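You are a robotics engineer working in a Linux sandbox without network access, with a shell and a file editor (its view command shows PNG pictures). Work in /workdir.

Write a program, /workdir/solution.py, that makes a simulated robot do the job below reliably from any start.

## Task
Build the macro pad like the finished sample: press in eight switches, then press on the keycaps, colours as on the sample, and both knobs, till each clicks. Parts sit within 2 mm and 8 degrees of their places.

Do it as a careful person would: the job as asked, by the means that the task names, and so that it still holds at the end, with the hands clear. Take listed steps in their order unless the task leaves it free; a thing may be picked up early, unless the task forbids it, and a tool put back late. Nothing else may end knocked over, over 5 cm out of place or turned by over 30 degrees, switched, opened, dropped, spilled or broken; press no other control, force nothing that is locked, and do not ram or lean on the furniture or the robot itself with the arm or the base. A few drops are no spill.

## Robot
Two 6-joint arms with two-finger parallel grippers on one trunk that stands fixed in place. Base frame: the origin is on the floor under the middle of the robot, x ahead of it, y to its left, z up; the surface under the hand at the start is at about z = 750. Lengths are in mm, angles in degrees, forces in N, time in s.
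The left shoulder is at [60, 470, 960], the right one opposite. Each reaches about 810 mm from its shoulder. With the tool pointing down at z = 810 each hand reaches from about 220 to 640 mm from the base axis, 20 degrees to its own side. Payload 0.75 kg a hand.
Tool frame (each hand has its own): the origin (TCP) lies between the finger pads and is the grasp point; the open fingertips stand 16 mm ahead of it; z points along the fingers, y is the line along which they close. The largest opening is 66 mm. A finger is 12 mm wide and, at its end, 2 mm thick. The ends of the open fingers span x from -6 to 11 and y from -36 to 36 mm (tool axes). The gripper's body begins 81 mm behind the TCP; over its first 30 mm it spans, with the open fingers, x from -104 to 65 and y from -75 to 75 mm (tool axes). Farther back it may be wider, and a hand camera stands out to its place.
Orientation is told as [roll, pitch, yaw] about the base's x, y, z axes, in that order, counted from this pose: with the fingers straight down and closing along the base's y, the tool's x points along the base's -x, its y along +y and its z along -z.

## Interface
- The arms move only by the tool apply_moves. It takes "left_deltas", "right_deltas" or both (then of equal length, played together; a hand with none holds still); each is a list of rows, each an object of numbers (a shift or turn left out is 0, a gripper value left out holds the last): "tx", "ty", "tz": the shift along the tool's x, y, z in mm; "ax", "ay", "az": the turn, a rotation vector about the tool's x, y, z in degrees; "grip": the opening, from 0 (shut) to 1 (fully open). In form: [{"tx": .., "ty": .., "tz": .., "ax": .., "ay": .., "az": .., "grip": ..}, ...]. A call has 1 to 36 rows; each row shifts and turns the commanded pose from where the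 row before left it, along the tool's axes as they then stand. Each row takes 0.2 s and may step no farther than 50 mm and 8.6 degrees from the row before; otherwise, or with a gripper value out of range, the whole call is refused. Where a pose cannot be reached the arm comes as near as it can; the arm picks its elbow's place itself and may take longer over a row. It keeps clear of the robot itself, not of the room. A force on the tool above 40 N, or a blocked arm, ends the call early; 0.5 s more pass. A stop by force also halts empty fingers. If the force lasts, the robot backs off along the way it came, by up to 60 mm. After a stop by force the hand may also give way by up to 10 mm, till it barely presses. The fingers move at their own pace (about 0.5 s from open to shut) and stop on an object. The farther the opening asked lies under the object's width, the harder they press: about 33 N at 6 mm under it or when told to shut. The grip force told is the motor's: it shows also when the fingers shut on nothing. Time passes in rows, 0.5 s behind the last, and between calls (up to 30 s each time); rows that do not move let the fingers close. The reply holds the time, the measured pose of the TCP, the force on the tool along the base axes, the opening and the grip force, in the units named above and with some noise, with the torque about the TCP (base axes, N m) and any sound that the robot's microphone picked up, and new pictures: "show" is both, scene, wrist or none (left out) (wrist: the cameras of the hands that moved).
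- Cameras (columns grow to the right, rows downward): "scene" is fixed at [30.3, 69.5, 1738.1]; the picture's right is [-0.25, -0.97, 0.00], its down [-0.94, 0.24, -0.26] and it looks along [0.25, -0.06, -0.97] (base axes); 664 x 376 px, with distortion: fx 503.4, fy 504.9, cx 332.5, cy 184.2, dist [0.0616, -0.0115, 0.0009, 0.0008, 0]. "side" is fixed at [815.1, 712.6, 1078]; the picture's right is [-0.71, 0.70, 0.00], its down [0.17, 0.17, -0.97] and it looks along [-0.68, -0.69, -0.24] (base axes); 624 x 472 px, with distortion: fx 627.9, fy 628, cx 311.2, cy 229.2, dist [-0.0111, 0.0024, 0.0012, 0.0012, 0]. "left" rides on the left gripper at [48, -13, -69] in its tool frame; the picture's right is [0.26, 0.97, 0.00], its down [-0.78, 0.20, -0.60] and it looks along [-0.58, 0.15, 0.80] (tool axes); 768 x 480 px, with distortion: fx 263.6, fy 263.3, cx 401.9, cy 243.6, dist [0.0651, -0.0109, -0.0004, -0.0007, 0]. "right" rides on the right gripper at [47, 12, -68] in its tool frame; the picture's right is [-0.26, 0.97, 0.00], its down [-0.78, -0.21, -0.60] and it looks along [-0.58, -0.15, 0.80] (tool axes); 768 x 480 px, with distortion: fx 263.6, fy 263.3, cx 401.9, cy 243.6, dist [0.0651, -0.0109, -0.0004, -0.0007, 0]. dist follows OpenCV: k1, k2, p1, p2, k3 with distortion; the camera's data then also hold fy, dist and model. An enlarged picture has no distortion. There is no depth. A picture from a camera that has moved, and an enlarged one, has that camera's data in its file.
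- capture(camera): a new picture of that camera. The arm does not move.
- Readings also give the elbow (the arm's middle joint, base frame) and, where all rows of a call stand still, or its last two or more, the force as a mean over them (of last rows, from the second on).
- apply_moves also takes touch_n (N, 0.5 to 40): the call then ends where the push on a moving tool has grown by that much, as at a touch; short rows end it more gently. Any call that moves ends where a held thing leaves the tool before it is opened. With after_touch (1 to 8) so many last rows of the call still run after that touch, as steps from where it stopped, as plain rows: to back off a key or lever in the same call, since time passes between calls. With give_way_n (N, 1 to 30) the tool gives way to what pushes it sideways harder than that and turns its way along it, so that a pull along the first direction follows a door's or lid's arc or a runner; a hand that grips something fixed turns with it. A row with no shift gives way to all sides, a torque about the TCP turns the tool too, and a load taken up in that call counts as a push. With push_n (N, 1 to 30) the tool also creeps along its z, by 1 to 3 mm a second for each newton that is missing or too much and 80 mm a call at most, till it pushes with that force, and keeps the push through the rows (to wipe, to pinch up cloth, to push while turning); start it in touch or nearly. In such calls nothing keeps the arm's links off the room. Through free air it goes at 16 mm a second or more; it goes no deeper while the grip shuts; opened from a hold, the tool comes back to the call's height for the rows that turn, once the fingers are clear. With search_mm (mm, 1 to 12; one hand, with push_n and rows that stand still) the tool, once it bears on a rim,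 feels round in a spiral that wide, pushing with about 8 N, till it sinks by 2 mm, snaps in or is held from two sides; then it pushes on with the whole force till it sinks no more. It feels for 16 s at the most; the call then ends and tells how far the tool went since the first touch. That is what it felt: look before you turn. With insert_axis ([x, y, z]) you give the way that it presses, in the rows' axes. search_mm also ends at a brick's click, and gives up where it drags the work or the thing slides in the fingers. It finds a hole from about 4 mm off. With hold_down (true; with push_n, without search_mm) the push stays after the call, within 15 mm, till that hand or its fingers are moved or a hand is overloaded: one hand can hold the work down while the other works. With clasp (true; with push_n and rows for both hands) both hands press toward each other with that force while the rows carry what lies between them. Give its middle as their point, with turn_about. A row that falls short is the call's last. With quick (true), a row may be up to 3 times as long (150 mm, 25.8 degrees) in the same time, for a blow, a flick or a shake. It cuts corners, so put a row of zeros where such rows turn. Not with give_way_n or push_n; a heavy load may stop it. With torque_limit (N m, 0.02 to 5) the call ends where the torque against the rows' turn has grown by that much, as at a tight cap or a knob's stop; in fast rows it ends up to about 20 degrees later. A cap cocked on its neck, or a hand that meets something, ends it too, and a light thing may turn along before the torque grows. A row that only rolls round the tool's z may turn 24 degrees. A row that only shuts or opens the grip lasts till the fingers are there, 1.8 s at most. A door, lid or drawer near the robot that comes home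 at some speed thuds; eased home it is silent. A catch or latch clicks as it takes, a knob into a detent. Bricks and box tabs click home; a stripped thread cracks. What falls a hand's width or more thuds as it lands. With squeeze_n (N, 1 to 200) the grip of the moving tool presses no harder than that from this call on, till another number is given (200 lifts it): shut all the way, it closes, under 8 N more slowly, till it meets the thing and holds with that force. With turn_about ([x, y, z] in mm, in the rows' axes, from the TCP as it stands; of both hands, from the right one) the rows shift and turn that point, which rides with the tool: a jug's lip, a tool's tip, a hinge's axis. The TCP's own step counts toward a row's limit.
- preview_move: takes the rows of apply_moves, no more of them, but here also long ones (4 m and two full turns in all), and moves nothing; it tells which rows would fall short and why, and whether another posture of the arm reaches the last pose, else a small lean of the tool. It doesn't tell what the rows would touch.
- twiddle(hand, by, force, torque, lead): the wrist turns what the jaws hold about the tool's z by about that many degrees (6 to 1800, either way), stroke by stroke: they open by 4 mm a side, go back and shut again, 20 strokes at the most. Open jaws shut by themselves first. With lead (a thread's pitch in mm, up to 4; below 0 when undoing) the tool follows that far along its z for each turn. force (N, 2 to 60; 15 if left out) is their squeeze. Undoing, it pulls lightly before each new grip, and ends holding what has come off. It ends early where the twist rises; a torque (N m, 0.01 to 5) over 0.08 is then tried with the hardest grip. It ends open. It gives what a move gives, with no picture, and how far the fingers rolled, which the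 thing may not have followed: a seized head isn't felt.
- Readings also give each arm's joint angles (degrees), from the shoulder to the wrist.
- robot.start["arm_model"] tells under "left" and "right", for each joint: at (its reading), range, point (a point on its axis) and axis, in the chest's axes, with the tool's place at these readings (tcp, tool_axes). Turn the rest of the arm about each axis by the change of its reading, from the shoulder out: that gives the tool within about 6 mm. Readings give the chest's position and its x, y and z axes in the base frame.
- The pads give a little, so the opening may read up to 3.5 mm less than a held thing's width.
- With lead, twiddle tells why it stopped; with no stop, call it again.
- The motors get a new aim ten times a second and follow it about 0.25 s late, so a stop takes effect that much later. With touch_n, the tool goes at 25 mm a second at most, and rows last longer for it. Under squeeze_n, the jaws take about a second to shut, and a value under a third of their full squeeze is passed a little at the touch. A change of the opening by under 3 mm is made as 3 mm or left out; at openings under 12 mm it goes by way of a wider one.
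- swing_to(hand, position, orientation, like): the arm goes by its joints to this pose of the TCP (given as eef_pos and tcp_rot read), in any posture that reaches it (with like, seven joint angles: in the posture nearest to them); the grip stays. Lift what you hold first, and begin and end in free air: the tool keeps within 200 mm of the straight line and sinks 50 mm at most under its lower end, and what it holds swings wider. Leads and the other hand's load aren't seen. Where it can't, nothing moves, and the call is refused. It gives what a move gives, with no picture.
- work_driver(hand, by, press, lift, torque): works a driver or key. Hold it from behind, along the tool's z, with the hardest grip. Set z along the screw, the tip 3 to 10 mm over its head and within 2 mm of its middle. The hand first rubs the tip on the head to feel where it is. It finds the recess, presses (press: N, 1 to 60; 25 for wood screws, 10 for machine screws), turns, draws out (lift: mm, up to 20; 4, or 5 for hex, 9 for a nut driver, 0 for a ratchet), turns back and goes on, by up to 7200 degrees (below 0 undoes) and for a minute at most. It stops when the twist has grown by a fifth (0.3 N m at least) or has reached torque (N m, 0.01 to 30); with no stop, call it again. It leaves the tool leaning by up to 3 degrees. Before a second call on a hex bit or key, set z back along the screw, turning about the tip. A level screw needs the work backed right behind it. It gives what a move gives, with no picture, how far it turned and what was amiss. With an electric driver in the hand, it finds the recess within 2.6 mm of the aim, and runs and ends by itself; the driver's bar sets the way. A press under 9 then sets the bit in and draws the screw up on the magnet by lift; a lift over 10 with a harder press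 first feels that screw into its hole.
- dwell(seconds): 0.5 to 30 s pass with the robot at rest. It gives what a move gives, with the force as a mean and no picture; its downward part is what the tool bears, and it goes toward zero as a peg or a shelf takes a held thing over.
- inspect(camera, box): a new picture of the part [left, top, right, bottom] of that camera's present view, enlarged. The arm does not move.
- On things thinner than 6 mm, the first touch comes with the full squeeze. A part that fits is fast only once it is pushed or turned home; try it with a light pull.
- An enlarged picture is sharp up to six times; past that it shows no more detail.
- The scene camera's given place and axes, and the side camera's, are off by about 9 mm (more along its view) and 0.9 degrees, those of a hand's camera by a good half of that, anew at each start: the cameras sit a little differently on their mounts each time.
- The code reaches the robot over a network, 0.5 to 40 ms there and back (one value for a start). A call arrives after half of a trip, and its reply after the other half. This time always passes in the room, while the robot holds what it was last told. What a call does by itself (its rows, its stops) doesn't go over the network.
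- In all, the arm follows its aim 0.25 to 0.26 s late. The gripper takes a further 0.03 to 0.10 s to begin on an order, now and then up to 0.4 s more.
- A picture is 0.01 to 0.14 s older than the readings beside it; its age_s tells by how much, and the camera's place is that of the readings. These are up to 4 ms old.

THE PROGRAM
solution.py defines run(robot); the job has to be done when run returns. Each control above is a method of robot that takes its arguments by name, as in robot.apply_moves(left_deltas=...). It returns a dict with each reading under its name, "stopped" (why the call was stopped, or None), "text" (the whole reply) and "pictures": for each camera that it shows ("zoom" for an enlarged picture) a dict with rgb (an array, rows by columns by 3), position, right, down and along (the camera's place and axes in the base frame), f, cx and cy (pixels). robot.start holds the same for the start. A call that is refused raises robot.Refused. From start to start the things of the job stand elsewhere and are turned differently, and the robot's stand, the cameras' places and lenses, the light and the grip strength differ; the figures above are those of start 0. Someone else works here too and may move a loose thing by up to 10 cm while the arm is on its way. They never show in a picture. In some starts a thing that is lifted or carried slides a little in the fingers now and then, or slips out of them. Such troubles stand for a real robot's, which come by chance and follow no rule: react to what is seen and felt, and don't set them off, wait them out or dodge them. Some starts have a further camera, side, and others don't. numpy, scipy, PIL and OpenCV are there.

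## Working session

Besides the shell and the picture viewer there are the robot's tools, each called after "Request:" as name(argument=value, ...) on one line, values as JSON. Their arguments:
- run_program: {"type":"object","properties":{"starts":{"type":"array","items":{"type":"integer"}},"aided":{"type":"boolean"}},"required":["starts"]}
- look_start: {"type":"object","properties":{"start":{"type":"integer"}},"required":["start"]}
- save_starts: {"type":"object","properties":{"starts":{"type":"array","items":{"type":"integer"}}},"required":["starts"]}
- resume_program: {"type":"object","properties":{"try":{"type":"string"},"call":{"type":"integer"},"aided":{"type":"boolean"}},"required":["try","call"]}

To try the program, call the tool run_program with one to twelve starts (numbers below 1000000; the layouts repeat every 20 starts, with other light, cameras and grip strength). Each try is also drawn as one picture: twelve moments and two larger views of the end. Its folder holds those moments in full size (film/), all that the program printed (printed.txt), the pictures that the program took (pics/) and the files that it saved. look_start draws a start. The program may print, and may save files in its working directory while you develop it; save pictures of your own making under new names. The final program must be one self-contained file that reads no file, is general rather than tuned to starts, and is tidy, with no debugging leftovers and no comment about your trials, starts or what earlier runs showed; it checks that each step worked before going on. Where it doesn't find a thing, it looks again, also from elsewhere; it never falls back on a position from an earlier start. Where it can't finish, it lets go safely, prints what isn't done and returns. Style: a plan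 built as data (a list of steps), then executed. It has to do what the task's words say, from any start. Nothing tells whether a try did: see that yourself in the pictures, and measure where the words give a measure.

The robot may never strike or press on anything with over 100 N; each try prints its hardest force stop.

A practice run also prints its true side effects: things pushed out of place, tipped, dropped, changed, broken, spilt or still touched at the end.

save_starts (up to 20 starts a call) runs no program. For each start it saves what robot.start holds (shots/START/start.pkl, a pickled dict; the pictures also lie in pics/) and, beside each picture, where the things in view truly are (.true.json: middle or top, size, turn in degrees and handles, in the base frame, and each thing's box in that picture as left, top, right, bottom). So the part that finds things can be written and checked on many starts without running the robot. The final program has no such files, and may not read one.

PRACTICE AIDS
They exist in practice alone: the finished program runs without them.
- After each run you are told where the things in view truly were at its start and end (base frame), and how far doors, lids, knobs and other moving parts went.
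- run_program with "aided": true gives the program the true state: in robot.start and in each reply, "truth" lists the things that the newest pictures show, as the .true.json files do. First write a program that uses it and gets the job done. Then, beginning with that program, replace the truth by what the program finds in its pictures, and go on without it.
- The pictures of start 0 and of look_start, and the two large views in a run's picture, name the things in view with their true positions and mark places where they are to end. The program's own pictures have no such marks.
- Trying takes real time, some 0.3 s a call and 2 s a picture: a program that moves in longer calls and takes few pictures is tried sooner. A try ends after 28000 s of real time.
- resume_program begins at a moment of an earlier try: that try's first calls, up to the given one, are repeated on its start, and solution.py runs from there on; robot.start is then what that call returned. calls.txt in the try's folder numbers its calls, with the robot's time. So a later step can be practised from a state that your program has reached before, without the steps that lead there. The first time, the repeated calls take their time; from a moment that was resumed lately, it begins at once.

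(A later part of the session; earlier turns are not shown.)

```bash
cd /workdir && python3 dev/build.py && cat src/10_base.py src/60_grasp.py src/70_bench.py
```

```text
"""Builds the macro pad like the sample: eight switches, then the caps and both knobs, each pressed till it clicks.

All is found by fitting the things' shapes to the hand cameras' pictures. The steps are listed in PLAN, at the end.
"""
import contextlib
import itertools
from dataclasses import dataclass, field

import cv2
import numpy as np
from scipy.spatial import ConvexHull
from scipy.spatial.transform import Rotation


class Trouble(Exception):
    """Something didn't go as planned."""


class Lost(Trouble):
    """A thing wasn't found where it was looked for."""


class Blocked(Trouble):
    """The hand doesn't get down to where it should be free to go."""


class Unreachable(Trouble):
    """The arm can't take a pose."""


# ---------------------------------------------------------------- geometry

UP = np.array([0.0, 0.0, 1.0])
TOOL_DOWN = np.diag([-1.0, 1.0, -1.0])


def unit(v):
    v = np.asarray(v, float)
    return v / (np.linalg.norm(v, axis=-1, keepdims=True) + 1e-12)


def rot(degrees):
    """Rotation matrix of a rotation vector."""
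    return cv2.Rodrigues(np.radians(np.asarray(degrees, float)))[0]


def rotvec(R):
    return Rotation.from_matrix(R[:3, :3]).as_rotvec(degrees=True)


def rot_between(a, b):
    """The smallest rotation that takes direction a to direction b."""
    axis = np.cross(a, b)
    return rot(unit(axis) * np.degrees(np.arctan2(np.linalg.norm(axis), np.dot(a, b))))


def angle(a, b):
    return float(np.degrees(np.arccos(np.clip(unit(a) @ unit(b), -1, 1))))


def pose(p=(0, 0, 0), R=None):
    T = np.eye(4)
    T[:3, 3] = p
    if R is not None:
        T[:3, :3] = R
    return T


def flat_pose(p, yaw=0.0):
    return pose(p, rot([0, 0, yaw]))


def inv(T):
    return pose(-T[:3, :3].T @ T[:3, 3], T[:3, :3].T)


def apply(T, points):
    return np.asarray(points, float) @ T[:3, :3].T + T[:3, 3]


def shifted(T, d):
    return pose(T[:3, 3] + d, T[:3, :3])


def gap(A, B):
    """Shift (mm) and turn (degrees) that take pose A to pose B, in their common frame."""
    return np.r_[B[:3, 3] - A[:3, 3], rotvec(B[:3, :3] @ A[:3, :3].T)]


def moved(T, d):
    return pose(T[:3, 3] + d[:3], rot(d[3:]) @ T[:3, :3])


def between(A, B, share):
    return moved(A, share * gap(A, B))


def yaw_of(T):
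    return float(np.degrees(np.arctan2(T[1, 0], T[0, 0])))


def wrap(degrees, period=360):
    return (degrees + period / 2) % period - period / 2


def box_corners(*spans):
    return np.array(list(itertools.product(*spans)), float)


def norm(v):
    return float(np.linalg.norm(v))




# ---------------------------------------------------------------- choosing grasps

@dataclass(frozen=True)
class Handling:
    width: float  # between the jaws
    waist: float  # how far above its underside the part is that wide
    level: float  # of the fingertips above the part's underside
    rim: float  # how far above its seat the part may meet the hole, the stem or the shaft
    entered: float  # how far above its seat it is at most once it has found its way in
    pushes: tuple  # the forces to press it with while it is held
    shrink: float  # by which share pictures show it too near


HANDLING = {SWITCH: Handling(15.6, 5.5, 3.5, 5.0, 4.7, (6,), 0.01),
            CAP: Handling(18.0, 2.0, 2.5, 5.0, 3.3, (6, 9, 12, 16, 20), 0.005),
            KNOB: Handling(20.0, 8.0, 4.0, 10.0, 7.5, (6, 11, 16, 20), 0.005)}
LEANS = (0, -8, 8, -15, 15, -22, 22, -29, 29, -35, 35, -41, -46)
TIPPING = {34: -42, -42: 34}  # for the lean on taking a fallen part, the lean on letting it go
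PAD_MIDDLE = 2.9  # the fingertips' middle along the tool's x
WIDE, NARROW = 14.0, 6.0  # how much wider than a part the fingers open to take it, and to let it go
SQUEEZE = 30.0


@dataclass(frozen=True)
class Seat:
    shape: Shape
    index: int

    def __str__(self):
        return f"{self.shape.name} {self.index + 1}"

    def pose(self, pad):
        return pad @ SEATS[self.shape][self.index]

    def turns(self, pad):
        """The part's poses in the seat at which the fingers are clear of its neighbours."""
        return [self.pose(pad) @ flat_pose(0, yaw) for yaw in range(0, 360, 30 if self.shape is KNOB else 180)]


@dataclass
class Route:
    """A way to move a part with one hand, from and to poses in whose frame the jaws close along y."""
    strain: float
    arm: Arm
    lean: float
    start: np.ndarray
    end: np.ndarray


def fingertip(lean):
    """The point that stands for the fingertips: the more the tool leans, the nearer to their lower corner."""
    return np.array([PAD_MIDDLE - 3.5 * np.clip(lean / 20, -1, 1), 0, 16.0])


def hold(shape, lean):
    """The tool's pose in the frame of a part that it holds."""
    tip = fingertip(lean)
    rise = (5 - abs(tip[0] - PAD_MIDDLE)) * abs(np.sin(np.radians(lean)))
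    return pose([0, 0, HANDLING[shape].level + rise], tool_turn(0, lean)) @ pose(-tip)


def grasp_frame(shape, T, yaw):
    """The upright frame to hold a part by, as near to a yaw as its sides allow. A tilted part is held by its waist."""
    across, handling = rot([0, 0, yaw])[:, 1], HANDLING[shape]
    if shape is not KNOB:
        sides = [*T[:3, :2].T, *-T[:3, :2].T]
        across = max(sides, key=lambda side: side @ across - (0 if stands(T) else 4 * abs(side[2])))
    elif abs(T[2, 2]) < 0.75:
        across = max([np.cross(UP, T[:3, 2]), np.cross(T[:3, 2], UP)], key=lambda side: side @ across)
    foot = T[:3, 3] if is_plumb(T) else apply(T, handling.waist * UP) - (handling.level + 5) * UP
    if stands(T):  # the fingertips stay above what it leans on
        prop = apply(T, shape.corners[shape.corners[:, 2] < 0.1])[:, 2].max()
        foot = np.r_[foot[:2], max(foot[2], prop - handling.level)]
    return flat_pose(foot, np.degrees(np.arctan2(-across[0], across[1])))


def all_sides(shape, T):
    return [grasp_frame(shape, T, yaw_of(T) + yaw) for yaw in range(0, 360, 30 if shape is KNOB else 90)]


def finger_points(opening):
    return np.vstack([tip[:4] + share * (tip[4:] - tip[:4]) for tip in (finger(-1, opening), finger(1, opening))
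                      for share in (0, 0.15, 0.3, 0.5, 0.75)])


def clearance(T, opening, obstacles):
    """How far the hand stays from the (shape, pose) pairs around it."""
    points = apply(T, np.vstack([finger_points(opening), hand_points(opening)]))
    return min([shape.hull.distance(apply(inv(P), points)).min() for shape, P in obstacles
                if norm(P[:2, 3] - T[:2, 3]) < (250 if shape.corners.max() > 40 else 60)], default=np.inf)


def strain(arm, T, opening, obstacles):
    """How awkward a pose of the tool is; infinite if the arm can't take it."""
    q = arm.chain.posture(T)
    if q is None:
        return np.inf
    room, height = clearance(T, opening, obstacles), apply(T, hand_points(opening))[:-8, 2].min() - DESK
    slant = angle(T[:3, :3] @ (arm.chain.mount[:3, 3] - fingertip(0)), UP)
    stretch = arm.chain.stretch(T)
    worries = [angle(T[:3, 2], -UP) / 12, (stretch - 545) / 18, (stretch - 576) / 6, (abs(q[5]) - 125) / 20,
               (4 - room) / 1.2, (15 - clear_of_stand(T, opening)) / 7, (55 - height) / 15, (slant - 45) / 10,
               3 - arm.chain.leeway(q)]
    return float(np.sum(np.maximum(worries, 0) ** 2)) if height > 10 else np.inf


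def ways(arms, shape, poses, spare, obstacles):
    """For each arm and lean, the least strain of holding a part at one of the poses, and that pose."""
    opening = HANDLING[shape].width + spare
    return {(arm, lean): min(((strain(arm, P @ hold(shape, lean), opening, obstacles), P) for P in poses),
                             key=lambda way: way[0]) for arm in arms for lean in LEANS}


def best_route(starts, ends, care=1.0):
    """The easiest way with one grasp; the strain at the end counts care times."""
    return min((Route(starts[key][0] + care * ends[key][0], *key, starts[key][1], ends[key][1]) for key in starts),
               key=lambda route: route.strain)


def easiest(options):
    return min(way[0] for way in options.values())


def stray_routes(arms, shape, T, leans, obstacles):
    """The ways to take a part that needn't stand, the easiest first. Jaws that close across its tilt hold it badly."""
    routes = [Route(strain(arm, start @ hold(shape, lean), HANDLING[shape].width + WIDE, obstacles)
                    + 60 * abs(T[:3, 2] @ start[:3, 1]), arm, lean, start, None)
              for arm, start, lean in itertools.product(arms, all_sides(shape, T), leans)]
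    return sorted((route for route in routes if np.isfinite(route.strain)), key=lambda route: route.strain)


def tipping_routes(arms, shape, T, obstacles):
    """The ways to take a fallen part that turn it toward upright, and that leave the leaning hand enough room."""
    def works(route):
        grasp, opening = route.start @ hold(shape, route.lean), HANDLING[shape].width + WIDE
        after = hold(shape, TIPPING[route.lean]) @ inv(grasp) @ T
        return (after[2, 2] > T[2, 2] + 0.3 and route.strain < 35
                and clearance(grasp, opening, obstacles) > 6 and clear_of_stand(grasp, opening) > 12)

    return [] if stands(T) else list(filter(works, stray_routes(arms, shape, T, TIPPING, obstacles)))


# ---------------------------------------------------------------- knowing what lies where

# Views that teach an arm its errors: of the far pad (0) or the near one (1), from a distance, with turn and leans.
CALIBRATION_VIEWS = [(0, 240, 0, 0, 0), (1, 200, -50, 0, 8), (1, 210, -10, 12, -8), (1, 185, 35, -10, 0),
                     (1, 190, 90, 0, 8)]
PAD_PLACES = [(x, y) for x in (420, 290, 550) for y in (60, -150, 260)]  # y counts toward the arm's own side
SURVEY = [(x, y) for row, y in enumerate((-270, 0, 270, 540)) for x in (625, 455, 285)[::(-1) ** row]]
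SURVEY_ROUNDS = [((0, 0), 330, 15), ((-45, -130), 300, -20), ((85, 70), 300, 50)]  # shift, distance, turn
LEAD_VIEWS = [(0, 200, 15), (0, 300, -25), (60, 300, 50), (-60, 300, 15)]  # shift along x, distance, turn
# The kinds of spots in a picture: on what they lie, whether they are dark, and how many of them are examined.
SPOT_KINDS = [(DESK, False, 10), (DESK, True, 3), (PLATE_TOP, False, 10), (CAPS_TOP, False, 2), (PLATE_TOP, True, 5)]
SAME_COLOUR = 0.5
ALL_SEATS = [Seat(shape, index) for shape in (SWITCH, CAP, KNOB) for index in range(len(SEATS[shape]))]


@dataclass(eq=False)
class Part:
    shape: Shape
    pose: np.ndarray
    colour: np.ndarray
    margin: float
    handovers: int = 0
    setbacks: int = 0
    tried: np.ndarray = field(default_factory=lambda: UP)  # the line along which the jaws last closed in on it

    @property
    def centre(self):
        return apply(self.pose, self.shape.centre)

    def sides(self):
        """The frames to take it by. After a failure, every other try goes across the last one."""
        frames = all_sides(self.shape, self.pose)
        return [T for T in frames if self.setbacks % 2 == 0 or abs(T[:3, 1] @ self.tried) < 0.8] or frames


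def laid_flat(T):
    return flat_pose([*T[:2, 3], PLATE_TOP], yaw_of(T))


def beyond_pad(pad, point):
    """How far a point lies outside a pad's outline, seen from above."""
    return (abs(apply(inv(pad), point)[..., :2]) - CASE_HALF).max(-1)


class Bench:
    """What is known about the things on the desk, and the ways to look for them."""

    def __init__(self, robot):
        self.arms = [Arm(robot, "left"), Arm(robot, "right")]
        self.pads = {}  # the poses of the case and of the sample
        self.colours = []  # of the sample's caps
        self.loose = []  # the parts that lie about
        self.filled = {}  # the part in each seat
        self.leads = []  # places where a part has got lost
        self.followed = []  # the leads that have been looked at
        self.lost = []  # the parts that were given up, where they were last known to be
        self.doubts = []  # places where something like a part was seen
        self.ground = []  # places where things have stood, and so the desk is

    @property
    def clicks(self):
        return sum(arm.clicks for arm in self.arms)

    @property
    def vacant(self):
        return [seat for seat in ALL_SEATS if seat not in self.filled]

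    def mounted(self, but=None):
        return [(seat.shape, seat.pose(self.pads[CASE])) for seat in self.filled if seat != but]

    def fixtures(self, pads=(CASE, SAMPLE)):
        """The seat and the pose of each part that is in place on the pads."""
        return [(seat, seat.pose(self.pads[pad])) for pad in pads for seat in ALL_SEATS
                if pad is SAMPLE or seat in self.filled]

    def screens(self, point):
        """The caps and knobs on the pads that may hide some of what lies at a point."""
        return [(seat.shape, T) for seat, T in self.fixtures()
                if seat.shape is not SWITCH and norm(T[:2, 3] - point[:2]) < 35]

    def obstacles(self, but):
        """What a hand that takes a part keeps clear of. The sample counts as one block unless the part lies on it."""
        things = [(PLATE, pad) for pad in self.pads.values()] + [(seat.shape, T) for seat, T in self.fixtures()]
        if beyond_pad(self.pads[SAMPLE], but.centre) > 0:
            things.append((SAMPLE, self.pads[SAMPLE]))
        return things + [(part.shape, part.pose) for part in self.loose if part is not but]

    def floor(self, point):
        """The height that something at this place stands on."""
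        if all(beyond_pad(pad, point) >= 0 for pad in self.pads.values()):
            return DESK
        on_cap = any(shape is CAP and abs(apply(inv(T), point)[:2]).max() < 9.6 for shape, T in self.screens(point))
        return CAPS_TOP if on_cap else PLATE_TOP

    def use(self, arm):
        """Get the other arm out of the way."""
        for other in self.arms:
            if other is not arm:
                other.park()
        return arm

    def nearest_arm(self, point):
        """The arm that looks at a place best; the one at work if there is little to choose between them."""
        return self.use(min(self.arms, key=lambda arm: norm(point - arm.chain.shoulder) + 50 * arm.parked))

    def overlook(self, arm, point, distance, turn=15, **options):
        """Bring the camera over a place, with the picture's long side across the desk but for a turn."""
        yaw = -arm.chain.heading(point) - turn * arm.outward
        arm.travel(arm.viewpoint(point, distance, yaw, -8), HIGH, **options)

    # ------------------------------------------------ the two pads

    def spot_pads(self, arm, centre, shapes, blockers):
        """The view, the shape and the fit of each pad that is seen from above a place."""
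        try:
            self.overlook(arm, centre, 330)
        except Unreachable:
            return []
        found = []
        for guess in pad_guesses(arm.look(), centre):
            view = arm.look_at(CASE, guess, 1.5)
            try:
                fits = {shape: fit_pad(view, shape, [guess, guess @ flat_pose(0, 180)], blockers()) for shape in shapes}
< truncated lines 381-391 >
...CASE, SAMPLE), lambda: arm.fingers):
                if shape not in marks and all(beyond_pad(m.pose, fit.pose[:3, 3]) > 0 for m in marks.values()):
                    marks[shape] = Mark(laid_flat(fit.pose))
                    arm.chain.learn(arm.q, view, shape, fit, marks[shape])
                if len(marks) == 2:
                    return marks
        raise Lost("the case and the sample weren't both found")

    @staticmethod
    def study_pads(arm, marks):
        order = sorted(marks, key=lambda shape: -norm(marks[shape].pose[:3, 3] - arm.chain.shoulder))
        for which, distance, turn, lean, aside in CALIBRATION_VIEWS:
            shape, mark = order[which], marks[order[which]]
            try:
                q = arm.viewpoint(mark.pose[:3, 3], distance, turn * arm.outward, lean, aside)
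            except Unreachable:
                continue
            arm.travel(q, HIGH, grip=20)
            view = arm.look_at(shape, mark.pose, 1.25)
            fit = fit_pad(view, shape, [mark.pose], arm.fingers)
            if fit.score > 0.4:
                arm.chain.learn(arm.q, view, shape, fit, mark)
        arm.chain.weed()

    def calibrate_arm(self, arm, hints=()):
        """Learn the errors of an arm's readings from the pads and from its own fingers; returns the pads' marks."""
        self.use(arm).chain.forget()
        marks = self.find_pads(arm, hints)
        for _ in range(3):
            if len(arm.chain.sightings) < 7:
                self.study_pads(arm, marks)
        (fingers, tool), = arm.fingers
        view, info = arm.look(FINGERS_BOX), information(6, 0.4)
        fit = locate(view, fingers, tool, info, reach=9, tries=4)
        fit = refine(view, fingers, fit.pose, fit.pose, info)
        arm.chain.learn(arm.q, view, fingers, fit, None)
        if fit.score < 0.45 or len(arm.chain.sightings) < 8 or arm.chain.misfit > 8:
            raise Trouble(f"the {arm.side} hand's pictures don't agree with each other")
        return marks

    def calibrate(self):
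        """Both arms in turn; then both take on the frame that lies halfway between their own."""
        left = self.calibrate_arm(self.arms[0])
        right = self.calibrate_arm(self.arms[1], [left[shape].pose[:3, 3] for shape in (SAMPLE, CASE)])
        middle = between(left[SAMPLE].pose, right[SAMPLE].pose, 0.5)
        for arm, marks in zip(self.arms, (left, right)):
            arm.chain.reframe(middle @ inv(marks[SAMPLE].pose))
        if norm(gap(left[CASE].pose, right[CASE].pose)[:3]) > 5:
            raise Trouble("the two hands see the pads at different places")
        self.pads = {CASE: left[CASE].pose, SAMPLE: middle}
        self.ground = [point for pad in self.pads.values() for point in apply(pad, ring(CASE_HALF, 0, 0, steps=1))]

    def find_pad_again(self, arm, shape, held=lambda: []):
        """Look for a pad that isn't where it was."""
        other = self.pads[SAMPLE if shape is CASE else CASE]
        for shift in ((0, 0), (-90, 90), (90, 90), (0, -110)):
            centre = self.pads[shape][:3, 3] + [*shift, 0]
            model = furnished(self.filled) if shape is CASE else SAMPLE
            for _, _, fit in self.spot_pads(arm, centre, [model], lambda: arm.fingers + held()):
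                if beyond_pad(other, fit.pose[:3, 3]) > 0:
                    self.pads[shape] = laid_flat(fit.pose)
                    return
        raise Lost(f"the {shape.name} wasn't found again")

    def check_pads(self):
        """See whether the pads have been moved, lest their parts be taken for loose ones."""
        for shape in self.pads:
            with contextlib.suppress(Lost):
                self.find_pad_again(self.nearest_arm(self.pads[CASE][:3, 3]), shape)

    def see_case(self, arm, held=lambda: []):
        """Measure the case from where the hand is. If it has been moved, find it and return False."""
        view = arm.look_at(CASE, self.pads[CASE], 1.2)
        blockers = arm.fingers + held() + self.mounted()
        for reach in (4, 12):
            fit = locate(view, CASE, self.pads[CASE], information([4, 4, 1.5], [0.7, 0.7, 3]), blockers, reach, 4)
            fit = unslipped(view, CASE, fit, blockers)
            if fit.score > 0.38:
                arm.chain.learn(arm.q, view, CASE, fit, Mark(laid_flat(fit.pose)))
                self.pads[CASE] = arm.chain.camera(arm.q) @ inv(view.camera) @ fit.pose
                return True
        self.find_pad_again(arm, CASE, held)
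        return False

    def read_colours(self, pad):
        """The hues of the caps on the sample, or on the finished case."""
        arm, seen = self.nearest_arm(self.pads[pad][:3, 3]), []
        for turn, lean in ((40, 0), (0, 10), (-40, -8), (70, 8), (-70, 0), (20, -16), (0, 0)):
            arm.travel(arm.viewpoint(self.pads[pad][:3, 3], 200, turn * arm.outward, lean), HIGH, grip=FULL_OPENING)
            view = arm.look_at(SAMPLE, self.pads[pad], 1.25)
            fit = fit_pad(view, SAMPLE, [self.pads[pad]], arm.fingers)
            if fit.score < 0.42:
                self.find_pad_again(arm, pad)
                continue
            seen.append([hue_if_seen(view, fit.pose @ seat, arm.fingers) for seat in SEATS[CAP]])
            if np.isfinite(seen).sum(0).min() >= 3:
                return np.nanmedian(seen, axis=0)
        raise Lost(f"the caps on the {pad.name} weren't all seen")

    # ------------------------------------------------ the loose parts

    def suits(self, part, seat):
        if part.shape is not seat.shape:
            return False
        return seat.shape is not CAP or norm(part.colour - self.colours[seat.index]) < SAME_COLOUR

    def lacking(self, seats):
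        """The seats that no trusty loose part is known for."""
        spare, without = [part for part in self.loose if part.setbacks < 3], []
        for seat in seats:
            part = next((part for part in spare if self.suits(part, seat)), None)
            if part:
                spare.remove(part)
            else:
                without.append(seat)
        return without

    def belongs_to_pad(self, part):
        """Whether what was taken for a loose part is a mounted one, an empty socket or a pad's wall."""
        sockets = [seat.pose(self.pads[CASE])[:2, 3] for seat in self.vacant if seat.shape is SWITCH]
        return (any(norm(part.centre - apply(T, seat.shape.centre)) < (11 if self.suits(part, seat) else 5)
                    for seat, T in self.fixtures())
                or part.pose[2, 2] < -0.6 and any(norm(part.centre[:2] - at) < 4 for at in sockets)
                or any(PLATE.hull.distance(apply(inv(pad), part.centre)) < (-4 if stands(part.pose) else 3)
                       for pad in self.pads.values()))

    def vet(self, part):
        """Make sure, from close by, that a part is free to be taken."""
        for seat in self.vacant:
            off = apply(inv(seat.pose(self.pads[CASE])), part.pose[:3, 3])
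            if self.suits(part, seat) and is_plumb(part.pose) and norm(off[:2]) < 2.5 and abs(off[2]) < 3.5:
                self.loose.remove(part)
                self.filled[seat] = part
                raise Trouble(f"a part has dropped into {seat}")
        aloft = apply(part.pose, part.shape.corners)[:, 2].min() > self.floor(part.centre) + 11
        if self.belongs_to_pad(part) or aloft and part.setbacks < 2:
            self.lose(part, part.centre)
            raise Lost(f"the {part.shape.name} doesn't seem to be a loose one")

    def examine(self, arm, point, astray):
        """Take a closer look at a spot, and add what is there to the loose parts if it is one."""
        view = arm.look(arm.box_around(point + box_corners((-25, 25), (-25, 25), (0,))))
        floor, blockers = self.floor(point), arm.fingers + self.screens(point)
        try:
            found = [identify(view, point, floor, blockers, astray)]
            if floor == PLATE_TOP or astray and -0.2 < margin(*found[0]) < 0.05:  # it may lie on top of something
                found.append(identify(view, point, floor + 10, blockers, astray))
        except Lost:
            return
        shape, fit = max(found, key=lambda item: margin(*item))
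        part = Part(shape, settled(shape, unsunk(view, shape, fit.pose)), hue(view, fit.pose), margin(shape, fit))
        if not stands(part.pose) and all(norm((part.centre - lead)[:2]) > 220 for lead in self.followed):
            part.margin -= 0.12  # far from any mishap, what looks like a fallen part is mostly something else
        known = any(norm(part.centre - other.centre) < 11 for other in self.loose)
        if known or self.belongs_to_pad(part) or shape is CAP and lettering(view, fit.pose) > 0.045:
            return
        if part.margin > 0:
            part.setbacks = max([old.setbacks for old in self.lost if norm(old.centre - part.centre) < 10], default=0)
            self.loose.append(part)
            self.ground.append(part.centre)
        elif part.margin > -0.2 and floor == DESK and all(norm(part.centre - at) > 12 for _, at in self.doubts):
            self.doubts.append((part.margin, part.centre))

    def is_open(self, point, floor):
        """Whether a new part may be at a point: over that floor, and where no other is known to be."""
        at_wall = any(0 <= beyond_pad(pad, point) <= 3 for pad in self.pads.values())
        return (self.floor(point) == floor and not at_wall
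                and all(norm((point - part.centre)[:2]) > 13 for part in self.loose))

    def bare(self, view):
        """The view without the caps and knobs that are in place, so that a stray part among them stands out."""
        for pad, T in self.pads.items():
            view = painted_out(view, T, [(seat.shape, P, self.colours[seat.index] if seat.shape is CAP else None)
                                         for seat, P in self.fixtures([pad]) if seat.shape is not SWITCH])
        return view

    def scan(self, centre, distance, turn, thorough):
        """Examine what is new around a place; if thorough, look also for fallen parts and on the pads."""
        centre = np.r_[centre[:2], DESK + 10]
        arm = self.nearest_arm(centre)
        try:
            self.overlook(arm, centre, distance, turn, grip=FULL_OPENING)
        except Unreachable:
            return
        half = np.array([0.38, 0.56]) * distance
        view = arm.look(arm.box_around(centre + 0.85 * box_corners(*zip(-half, half), (0,))))
        if thorough:
            view = self.bare(view)
        for floor, dark, most in SPOT_KINDS if thorough else SPOT_KINDS[:1]:
            points = [point for point, merit in spots(view, centre, half, floor + 9, dark)
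                      if (thorough or merit > 0.12) and self.is_open(point, floor)
                      and not (dark and view.covered(point[None], arm.fingers, 2)[0])]
            for point in points[:most]:
                astray = {seat.shape for seat in self.lacking(self.vacant)}
                if astray - {CAP} if dark else astray:
                    self.examine(arm, point, astray if thorough else ())

    def places_to_search(self):
        for count, (shift, distance, turn) in enumerate(SURVEY_ROUNDS):
            yield from ((pad[:3, 3], 220, turn, True) for pad in self.pads.values() if self.lost)
            yield from ((np.add(place, shift), distance, turn, count > (not self.lost)) for place in SURVEY)
            doubts, self.doubts = sorted(self.doubts, key=lambda doubt: -doubt[0]), []
            yield from ((place, 180, -turn, True) for _, place in doubts[:6])

    def search(self, seats):
        """Look where parts have got lost, then all over the desk until there is a part for each of the seats."""
        while self.leads:
            lead = self.leads.pop()
            self.followed.append(lead)
            for shift, distance, turn in LEAD_VIEWS:
                if self.lacking(self.vacant):
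                    self.scan(lead + [shift, 0, 0], distance, turn, True)
        for place in self.places_to_search():
            if not self.lacking(seats):
                return
            self.scan(*place)
        for part in self.loose:
            part.setbacks %= 3

    def see(self, arm, shape, guesses, blockers=(), reach=3.0, depths=(0,)):
        """Measure a part close to the hand. It keeps the first guess's tilt unless the picture speaks against that."""
        view, blockers = arm.look_at(shape, guesses[0], 2.2), arm.fingers + list(blockers)
        free = fit_part(view, shape, guesses, blockers, reach, depths)
        kept = fit_part(view, shape, guesses[:1], blockers, reach, (-2, 0, 2), slack=(2, 0.3))
        fit = kept if kept.score > free.score - 0.02 else free
        fit.pose = shifted(fit.pose, HANDLING[shape].shrink * (apply(fit.pose, shape.centre) - view.eye))
        return view, fit

    def lose(self, part, place):
        """Forget where a part is, and note where to look for it."""
        if part in self.loose:
            self.loose.remove(part)
        self.lost.append(part)
        self.leads.append(np.array(place))

    def leave(self, part, T, sure):
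        """Count a part among the loose ones again; if it isn't sure to be at the pose T, it is looked for there."""
        part.pose = settled(part.shape, T)
        if sure:
            self.loose.append(part)
        else:
            self.lose(part, part.centre)

    def free_spots(self, arm, near, users):
        """Bare places on the desk around a point that suit the arms that are to use them, the best first."""
        centre = np.r_[near[:2], DESK]
        self.overlook(arm, centre, 300)
        view = arm.look(arm.box_around(centre + box_corners((-110, 110), (-150, 150), (0,))))
        top = Map(view, centre, (130, 160), 1.0)

        def away(point):
            return np.linalg.norm((top.points - point)[..., :2], axis=-1)

        outline = ConvexHull(np.array(self.ground)[:, :2]).equations
        outside = (top.points[..., :2] @ outline[:, :2].T + outline[:, 2]).max(-1)
        room = np.min([beyond_pad(pad, top.points) - 12 for pad in self.pads.values()]
                      + [away(part.centre) - 8 for part in self.loose], axis=0)
        far = np.max([away(user.chain.shoulder) for user in users], axis=0)
        worries = [(roughness(top, 17) / 0.045) ** 2, np.minimum(roughness(top, 25) / 0.03 - 1, 1.7),
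                   (oddness(top, 17) - 0.07) / 0.035, (outside + 5) / 5, (40 - room) / 12, (far - 530) / 40,
                   (STAND_FRONT + 80 - top.points[..., 0]) / 25, away(centre) / 300]
        worry = (np.maximum(worries, 0) ** 2).sum(0)
        cells = top.peaks((1 / (1 + worry)).astype(np.float32), 0.02, 14)
        return [(worry[cell], top.points[cell]) for cell in cells[:5]]


def furnished(seats):
    """The case with the parts in these seats, which hide some of its edges."""
    return Shape("case", CASE.solids + [Solid(apply(seat.pose(pose()), seat.shape.corners * 1.05)) for seat in seats],
                 CASE.creases)
```

```bash
cd /workdir && cat src/80_job.py
```

```text
# ---------------------------------------------------------------- doing the job

HANDOVER = 7.0  # the strain that it is worth to spare a part the way by the other hand
TOO_AWKWARD = 60.0
MIDDLE = np.array([330.0, 0.0, DESK])  # where both hands reach
NUDGES = [(0, 0), (0, 0), (0.9, 0), (-0.9, 0), (0, 0.8), (0, -0.8)]  # of the aim, for each try at a seat
PRESSES = (3, 6, 9, 12, 16, 20, 25, 30)


@dataclass
class Load:
    """A part in a hand."""
    arm: Arm
    part: Part
    pose: np.ndarray  # in the tool's frame
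    origin: np.ndarray  # the tool's pose when it took the part

    def blockers(self):
        return [(self.part.shape, self.arm.tool @ self.pose)]

    @property
    def foot(self):
        """The middle of the part's underside, in the tool's frame."""
        return self.pose[:3, 3]

    @property
    def held(self):
        width = HANDLING[self.part.shape].width
        return width - 3.5 < self.arm.opening < width + 2


class Job:
    def __init__(self, robot):
        self.bench = Bench(robot)
        self.load = None
        self.heard = 0  # the clicks that came before the last part was brought to its seat
        self.silent = []  # the seats whose parts sit flush without having clicked

    # ------------------------------------------------ the steps of the plan

    def calibrate(self):
        self.bench.calibrate()

    def read_sample(self):
        self.bench.colours = self.bench.read_colours(SAMPLE)

    def find_parts(self):
        self.bench.search(ALL_SEATS)

    def mount(self, seat):
        """Bring a part to the seat and press it till it clicks."""
        if seat not in self.bench.filled:
            self.pick(*self.fetch(seat))
            self.insert(seat)
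        if not self.clicked:
            self.press(seat)
        self.heard = self.bench.clicks

    def compare(self):
        """See that the pad looks like the sample."""
        unlike = np.linalg.norm(self.bench.read_colours(CASE) - self.bench.colours, axis=1) > SAME_COLOUR
        if unlike.any():
            raise Trouble(f"caps {(np.flatnonzero(unlike) + 1).tolist()} don't look like the sample's")

    def withdraw(self):
        for arm in self.bench.arms:
            arm.park()

    def recover(self):
        self.put_back()
        self.bench.check_pads()

    def put_back(self):
        """Lift the hands clear, and put back what is held."""
        for arm in self.bench.arms:
            arm.rise()
        load = self.load
        if load and load.held:
            self.set_down(load.origin)
        elif load:
            here, back = load.arm.tool[:3, 3], gap(load.arm.tool, load.origin)[:3]
            self.bench.lose(load.part, here + min(0.5 * norm(back), 60) * unit(back))
            self.load = None

    # ------------------------------------------------ getting a part into the hand

    def fetch(self, seat):
        """Choose a part and a route to the seat. First clear the pads, and set a part upright or hand it over."""
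        bench, shape = self.bench, seat.shape
        for _ in range(8):
            bench.search([seat])
            parts = [part for part in bench.loose if bench.suits(part, seat)]
            if not parts:
                raise Lost(f"no part was found for {seat}")
            strays = [part for part in bench.loose if bench.floor(part.centre) > DESK and part.setbacks < 4]
            parts = strays or [part for part in parts if part.setbacks < 3] or parts
            ready = [part for part in parts if is_plumb(part.pose) and bench.suits(part, seat)]
            if not ready:
                self.tip_over(min(parts, key=lambda part: part.setbacks))
                continue
            around = [(SAMPLE, bench.pads[SAMPLE]), *bench.mounted()]
            ends = ways(bench.arms, shape, seat.turns(bench.pads[CASE]), NARROW, around)
            offers = []
            for part in ready:
                starts = ways(bench.arms, shape, part.sides(), WIDE, bench.obstacles(part))
                direct = best_route(starts, ends, 2)
                detour = easiest(starts) + 2 * easiest(ends) + HANDOVER * 3 ** part.handovers
                offers.append((min(direct.strain, detour) + 5 * part.setbacks, part, direct, detour, starts))
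            total, part, direct, detour, starts = min(offers, key=lambda offer: offer[0])
            part.setbacks += 1
            if not np.isfinite(total):
                raise Unreachable(f"no hand can bring a part to {seat}")
            if direct.strain <= detour:
                return part, direct
            self.hand_over(part, starts, ends)
        raise Trouble(f"no part could be made ready for {seat}")

    def hand_over(self, part, starts, ends):
        """Stand a part where it can be taken with the grasp that its seat calls for."""
        bench, shape = self.bench, part.shape
        arm = bench.use(min(starts, key=lambda key: starts[key][0])[0])
        offers = []
        for worry, spot in bench.free_spots(arm, MIDDLE, bench.arms):
            for yaw in [0] if shape is KNOB else [0, 30, 60]:
                there = ways(bench.arms, shape, all_sides(shape, flat_pose(spot, yaw)), WIDE, bench.obstacles(part))
                route = best_route(starts, there)
                offers.append((worry + route.strain + best_route(there, ends, 2).strain, route))
        total, route = min(offers, key=lambda offer: offer[0], default=(np.inf, None))
        part.handovers += 1
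        if not np.isfinite(total):
            raise Unreachable(f"there is no place to hand a {shape.name} over")
        self.pick(part, route)
        self.set_down(route.end @ hold(shape, route.lean))
        part.setbacks = 0

    def tip_over(self, part):
        """Move a part to a bare place. If there is room, a fallen one is turned a quarter by the hand's lean."""
        bench, shape = self.bench, part.shape
        obstacles = bench.obstacles(part)
        tall = obstacles + [(SAMPLE, pad) for pad in bench.pads.values()]
        tipping = tipping_routes(bench.arms, shape, part.pose, tall)
        carrying = stray_routes(bench.arms, shape, part.pose, LEANS, obstacles)
        routes = tipping[:1] + carrying[:1] + tipping[1:] + carrying[1:]
        part.setbacks += 1
        if not routes:
            raise Unreachable(f"no hand can take the stray {shape.name}")
        route = routes[min(part.setbacks, len(routes)) - 1]
        held, ends = inv(route.start @ hold(shape, route.lean)) @ part.pose, []
        near = np.clip(part.centre, MIDDLE - [0, 150, 0], MIDDLE + [60, 350, 0])
        for (worry, spot), yaw in itertools.product(bench.free_spots(bench.use(route.arm), near, [route.arm]),
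                                                    range(0, 360, 30)):
            T = flat_pose(spot + 3 * UP, yaw) @ hold(shape, TIPPING.get(route.lean, route.lean))
            onward = min((way.strain for way in tipping_routes(bench.arms, shape, T @ held, tall)), default=60)
            ends.append((worry + strain(route.arm, T, HANDLING[shape].width + WIDE, tall) + onward, T))
        total, end = min(ends, key=lambda offer: offer[0], default=(np.inf, None))
        if not np.isfinite(total):
            raise Unreachable(f"there is no place to tip a {shape.name} over")
        self.pick(part, route)
        self.set_down(end)
        part.setbacks = 0

    def confirm(self, arm, part):
        """See from close by that the part is still there, and that it is what it seemed."""
        shape, before = part.shape, part.pose
        if beyond_pad(self.bench.pads[CASE], part.centre) < 0 and not self.bench.see_case(arm):
            raise Lost("the case has been moved")
        guesses = [before, *tilted(shape, before, 18, 6)]
        if shape is KNOB:
            guesses.append(before @ pose(2 * shape.centre, rot([180, 0, 0])))
        depths = (0,) if is_plumb(before) and shape is not KNOB else (-3, 0, 3)
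        view, fit = self.bench.see(arm, shape, guesses, self.bench.screens(part.centre), 7, depths)
        lettered = part.setbacks < 2 and lettering(view, fit.pose) > 0.06  # a finger's shadow may look like a stroke
        other_cap = shape is CAP and (lettered or norm(hue(view, fit.pose) - part.colour) > 0.7)
        if margin(shape, fit) < -0.08 or other_cap:
            self.bench.lose(part, part.centre)
            raise Lost(f"the {shape.name} isn't where it was seen")
        part.pose = settled(shape, fit.pose)
        self.bench.vet(part)
        if angle(before[:3, 2], fit.pose[:3, 2]) > 40 or is_plumb(before) != is_plumb(fit.pose):
            raise Trouble(f"the {shape.name} lies another way than it seemed")

    def grasp_pose(self, part, route):
        """The tool's pose for taking a part, with the fingertips clear of what it stands on."""
        T = grasp_frame(part.shape, part.pose, yaw_of(route.start)) @ hold(part.shape, route.lean)
        lowest = apply(T, finger_points(HANDLING[part.shape].width + WIDE))[:, 2].min()
        return shifted(T, max(0.0, self.bench.floor(part.centre) + 1.5 - lowest) * UP)

    def straddle(self, part, route):
        """Lower the open fingers around a part."""
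        arm, shape, tip = route.arm, part.shape, fingertip(route.lean)
        arm.go(shifted(self.grasp_pose(part, route), 12 * UP), fine=True)
        for attempt in range(5):
            _, fit = self.bench.see(arm, shape, [part.pose], self.bench.screens(part.centre))
            if margin(shape, fit) < -0.2:
                self.bench.lose(part, part.centre)
                raise Lost(f"the {shape.name} isn't seen between the fingers")
            part.pose = settled(shape, fit.pose)
            self.bench.vet(part)
            grasp = self.grasp_pose(part, route)
            miss = apply(grasp, tip) - apply(arm.tool, tip)
            if norm(miss[:2]) < 1.8 + 0.3 * attempt and abs(miss[2] - 0.2) < 1.0 + 0.2 * attempt:
                return
            if attempt:
                arm.lift(10)
            self.descend(arm, grasp, tip, 0, 1.2)
            arm.sink(tip, apply(grasp, tip)[2])
        raise Blocked(f"the fingers don't get down around the {shape.name}")

    def pick(self, part, route):
        arm, shape = self.bench.use(route.arm), part.shape
        arm.travel(arm.posture(shifted(self.grasp_pose(part, route), 30 * UP)), HIGH, grip=HANDLING[shape].width + WIDE)
        self.confirm(arm, part)
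        part.tried = route.start[:3, 1]
        self.straddle(part, route)
        if not is_plumb(part.pose) or self.bench.floor(part.centre) > DESK:  # it may not give way to the first finger
            arm.set_grip(0, squeeze_n=8)
        arm.set_grip(0, squeeze_n=SQUEEZE)
        squared = grasp_frame(shape, part.pose, yaw_of(route.start))
        held = inv(arm.tool) @ (squared if is_plumb(part.pose) else part.pose)
        load = Load(arm, part, shifted(held, [0, -apply(held, shape.centre)[1], 0]), arm.tool)
        if not load.held:
            arm.set_grip(HANDLING[shape].width + WIDE)
            raise Trouble(f"the fingers didn't close on the {shape.name}'s sides")
        self.load, part.setbacks, part.tried = load, 1, UP
        self.bench.loose.remove(part)

    def see_load(self):
        """Measure how the part sits in the fingers."""
        load, shape = self.load, self.load.part.shape
        middle = load.arm.tool @ load.pose @ pose(shape.centre)
        for turns, reach in (((0,), 2.0), ((0, -15, 15, -30, 30), 6.0)):
            guesses = [middle @ pose(0, rot([0, turn, 0])) @ pose(-shape.centre) for turn in turns]
            _, fit = self.bench.see(load.arm, shape, guesses, reach=reach, depths=(0,) if reach < 3 else (-3, 0, 3))
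            if fit.score > SURE[shape] - 0.08:
                break
        if fit.score < SURE[shape] - 0.2 or not load.held:
            raise Lost(f"the {shape.name} isn't seen in the fingers")
        load.pose = inv(load.arm.tool) @ fit.pose

    def let_go(self):
        """Take the weight off the part, open the fingers a little, and rise."""
        arm = self.load.arm
        arm.send([arm.aim_for(arm.q, 0)])
        opening, self.load = arm.opening, None
        arm.set_grip(opening + NARROW)
        arm.lift(30)

    def set_down(self, T):
        """Lower the tool through the pose T until its part touches down, and let the part go."""
        load, arm, part = self.load, self.load.arm, self.load.part
        points = np.vstack([apply(load.pose, part.shape.corners), finger_points(arm.opening)])
        lowest = points[apply(T, points)[:, 2].argmin()]
        floor = self.bench.floor(apply(T, lowest))
        T = shifted(T, (floor - apply(T, lowest)[2]) * UP)
        arm.travel(arm.posture(shifted(T, 25 * UP)), LOW)
        arm.go(shifted(T, 8 * UP), fine=True)
        arm.lower(lowest, floor - 1, 2, 4)
        self.bench.leave(part, arm.tool @ load.pose, is_plumb(arm.tool @ load.pose))
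        self.let_go()

    # ------------------------------------------------ getting it home

    @property
    def clicked(self):
        return self.bench.clicks > self.heard

    def seat_goal(self, seat):
        """The turn of the seat that suits the way the part is held, a little tilted if the reach demands it."""
        load, options = self.load, []
        now = load.arm.tool @ load.pose
        for square, tilt in itertools.product(seat.turns(self.bench.pads[CASE]), (0, -3, 3)):
            P = square @ pose(0, rot(tilt * load.pose[1, :3]))
            effort = strain(load.arm, P @ inv(load.pose), load.arm.opening, []) + 3 * abs(tilt)
            options.append((effort + angle(P[:3, 0], now[:3, 0]) / 40, P))
        effort, goal = min(options, key=lambda way: way[0])
        if effort > TOO_AWKWARD:
            raise Unreachable(f"{seat} can't be reached with the part held like this")
        tips = apply(inv(self.bench.pads[CASE]) @ goal @ inv(load.pose), finger_points(load.arm.opening))
        if tips[:, 2].min() + HANDLING[seat.shape].entered < 1:
            raise Trouble("the part sits too deep in the fingers")
        return goal

    def insert(self, seat):
        """Lower the held part into its seat, and let it go only once it has gone in."""
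        load, arm, rim = self.load, self.load.arm, HANDLING[seat.shape].rim
        hovering, self.heard = False, self.bench.clicks
        for nudge in NUDGES:
            if not hovering:
                arm.travel(arm.posture(shifted(self.seat_goal(seat), (rim + 30) * UP) @ inv(load.pose)), LOW)
            self.see_load()
            hovering = self.bench.see_case(arm, load.blockers)
            if hovering:
                goal = self.seat_goal(seat) @ pose([*nudge, 0])
                try:
                    self.descend(arm, goal @ inv(load.pose), load.foot, rim - 0.5, 0.55)
                except Blocked:
                    self.bench.leads.append(goal[:3, 3])
                    raise
                if self.push_in(goal):
                    self.bench.filled[seat] = load.part
                    self.let_go()
                    return
                arm.lift(12)
        raise Trouble(f"the part doesn't go into {seat}")

    @staticmethod
    def descend(arm, T, point, height, slack):
        """Hover just over the tool's pose T, so that on lowering its point passes that high over where it is at T."""
        spot = apply(T, point) + height * UP
        drop = arm.drop(point)
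        arm.go(shifted(T, height * UP - 3.5 * drop), fine=True)
        arm.line_up(point, spot, 3.5, slack * np.r_[1, np.linspace(1, 3, 11)])

    def push_in(self, goal):
        """Lower the held part and lean on it; returns whether it can be let go. A cap has to click for that."""
        load, arm, handling = self.load, self.load.arm, HANDLING[self.load.part.shape]

        def height():
            return apply(arm.tool, load.foot)[2] - goal[2, 3]

        with contextlib.suppress(Trouble):
            arm.lower(load.foot, goal[2, 3] + handling.rim - 2.5, 0, 3)
            arm.lower(load.foot, goal[2, 3] + height() - 1.5, 3)
            if load.part.shape is KNOB and height() < handling.entered:
                arm.go(shifted(goal, UP) @ inv(load.pose), pace=3)
            for force in handling.pushes:
                if self.clicked or force > 9 and height() > handling.entered:
                    break
                arm.lower(load.foot, np.inf, force)
        if self.clicked:
            return True
        felt = apply(inv(goal) @ arm.tool, load.foot)
        self.see_load()
        seen = inv(goal) @ arm.tool @ load.pose
        highest = handling.entered - 1.5 * (abs(felt[:2]).max() > 1.3)
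        return load.part.shape is not CAP and is_plumb(seen) and max(felt[2], seen[2, 3] - 1.2) < highest

    def pressing_way(self, seat, turn):
        """The arm, the tool's turn and its tip for pressing a part; if it does, as the hand is now but for a turn."""
        bench = self.bench
        top = apply(seat.pose(bench.pads[CASE]), seat.shape.height * UP)
        around, offers = [(SAMPLE, bench.pads[SAMPLE]), *bench.mounted(seat)], []
        for arm, lean, yaw in itertools.product(bench.arms, LEANS, range(-180, 180, 30)):
            R, tip = tool_turn(yaw_of(arm.tool) + 180 + turn + yaw, lean), fingertip(lean)
            effort = strain(arm, pose(top - R @ tip, R), 0, around) + abs(lean) / 20
            offers.append((effort + abs(yaw) / 60 + 3 * arm.parked, arm, R, tip))
        return min(offers, key=lambda offer: offer[0])[1:]

    def press(self, seat):
        """Press a part that rests in its seat home with the shut fingertips."""
        bench, shape = self.bench, seat.shape
        for turn, highest in ((0, 3.8), (0, 3.0), (90, 2.2), (-90, 2.2)):
            arm, R, tip = self.pressing_way(seat, turn)
            above = pose(apply(seat.pose(bench.pads[CASE]), (shape.height + 22) * UP) - R @ tip, R)
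            offset = gap(bench.use(arm).tool, above)
            if norm(offset[:3]) > 15 or norm(offset[3:]) > 10:
                arm.travel(arm.posture(above), LOW, grip=HANDLING[shape].width + NARROW)
            if not bench.see_case(arm):
                raise Lost("the case has been moved")
            self.check_seated(arm, seat, highest)
            top = apply(seat.pose(bench.pads[CASE]), shape.height * UP)
            arm.go(pose(top + 16 * UP - R @ tip, R), grip=0, squeeze_n=10)
            self.descend(arm, pose(top - R @ tip, R), tip, 3.5, 1.0)
            with contextlib.suppress(Trouble):
                arm.lower(tip, top[2] + 1, 0, 3)
                for force in itertools.takewhile(lambda _: not self.clicked, PRESSES):
                    arm.lower(tip, np.inf, force)
            arm.lift(30)
            if self.clicked:
                return
            arm.set_grip(HANDLING[shape].width + NARROW)
        self.silent.append(seat)

    def check_seated(self, arm, seat, highest):
        """A part that doesn't rest squarely in its seat counts as a loose one again."""
        bench, shape = self.bench, seat.shape
        rest = seat.pose(bench.pads[CASE])
        beside = [(other, T) for other, T in bench.mounted() if norm(gap(T, rest)[:2]) > 1]
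        guesses = [shifted(rest, 1.5 * UP), shifted(rest, 5 * UP), *tilted(shape, shifted(rest, 3 * UP), 20, 8)]
        _, fit = bench.see(arm, shape, guesses, beside, 4)
        off = apply(inv(rest), fit.pose[:3, 3])
        if fit.score < SURE[shape] - 0.1 or norm(off[:2]) > 2 or off[2] > highest or angle(fit.pose[:3, 2], UP) > 14:
            bench.leave(bench.filled.pop(seat), fit.pose, margin(shape, fit) > 0.05)
            raise Trouble(f"the part doesn't sit in {seat}")


@dataclass
class Step:
    title: str
    action: object  # a method of Job
    arguments: tuple = ()
    tries: int = 3


PLAN = [Step("calibrate the hands", Job.calibrate),
        Step("read the sample's colours", Job.read_sample),
        Step("find the parts", Job.find_parts),
        *[Step(f"press home {seat}", Job.mount, (seat,), 10) for seat in ALL_SEATS],
        Step("compare the pad with the sample", Job.compare)]
ENDING = [Step("put down what is held", Job.put_back), Step("take the hands away", Job.withdraw)]


def carry_out(job, step):
    """Try a step until it works; returns whether it did."""
    for attempt in range(step.tries):
        try:
            if attempt:
                job.recover()
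            step.action(job, *step.arguments)
            return True
        except (Trouble, ValueError, cv2.error) as trouble:  # a fit to a poor picture may fail numerically
            print(f"{step.title}: {trouble}")
    return False


def run(robot):
    job = Job(robot)
    left = list(itertools.dropwhile(lambda step: carry_out(job, step), PLAN))
    left += [step for step in ENDING if not carry_out(job, step)]
    undone = [f"hear {seat} click" for seat in job.silent] + [step.title for step in left]
    print("Not done: " + "; ".join(undone) if undone else "The macro pad is built.")
```

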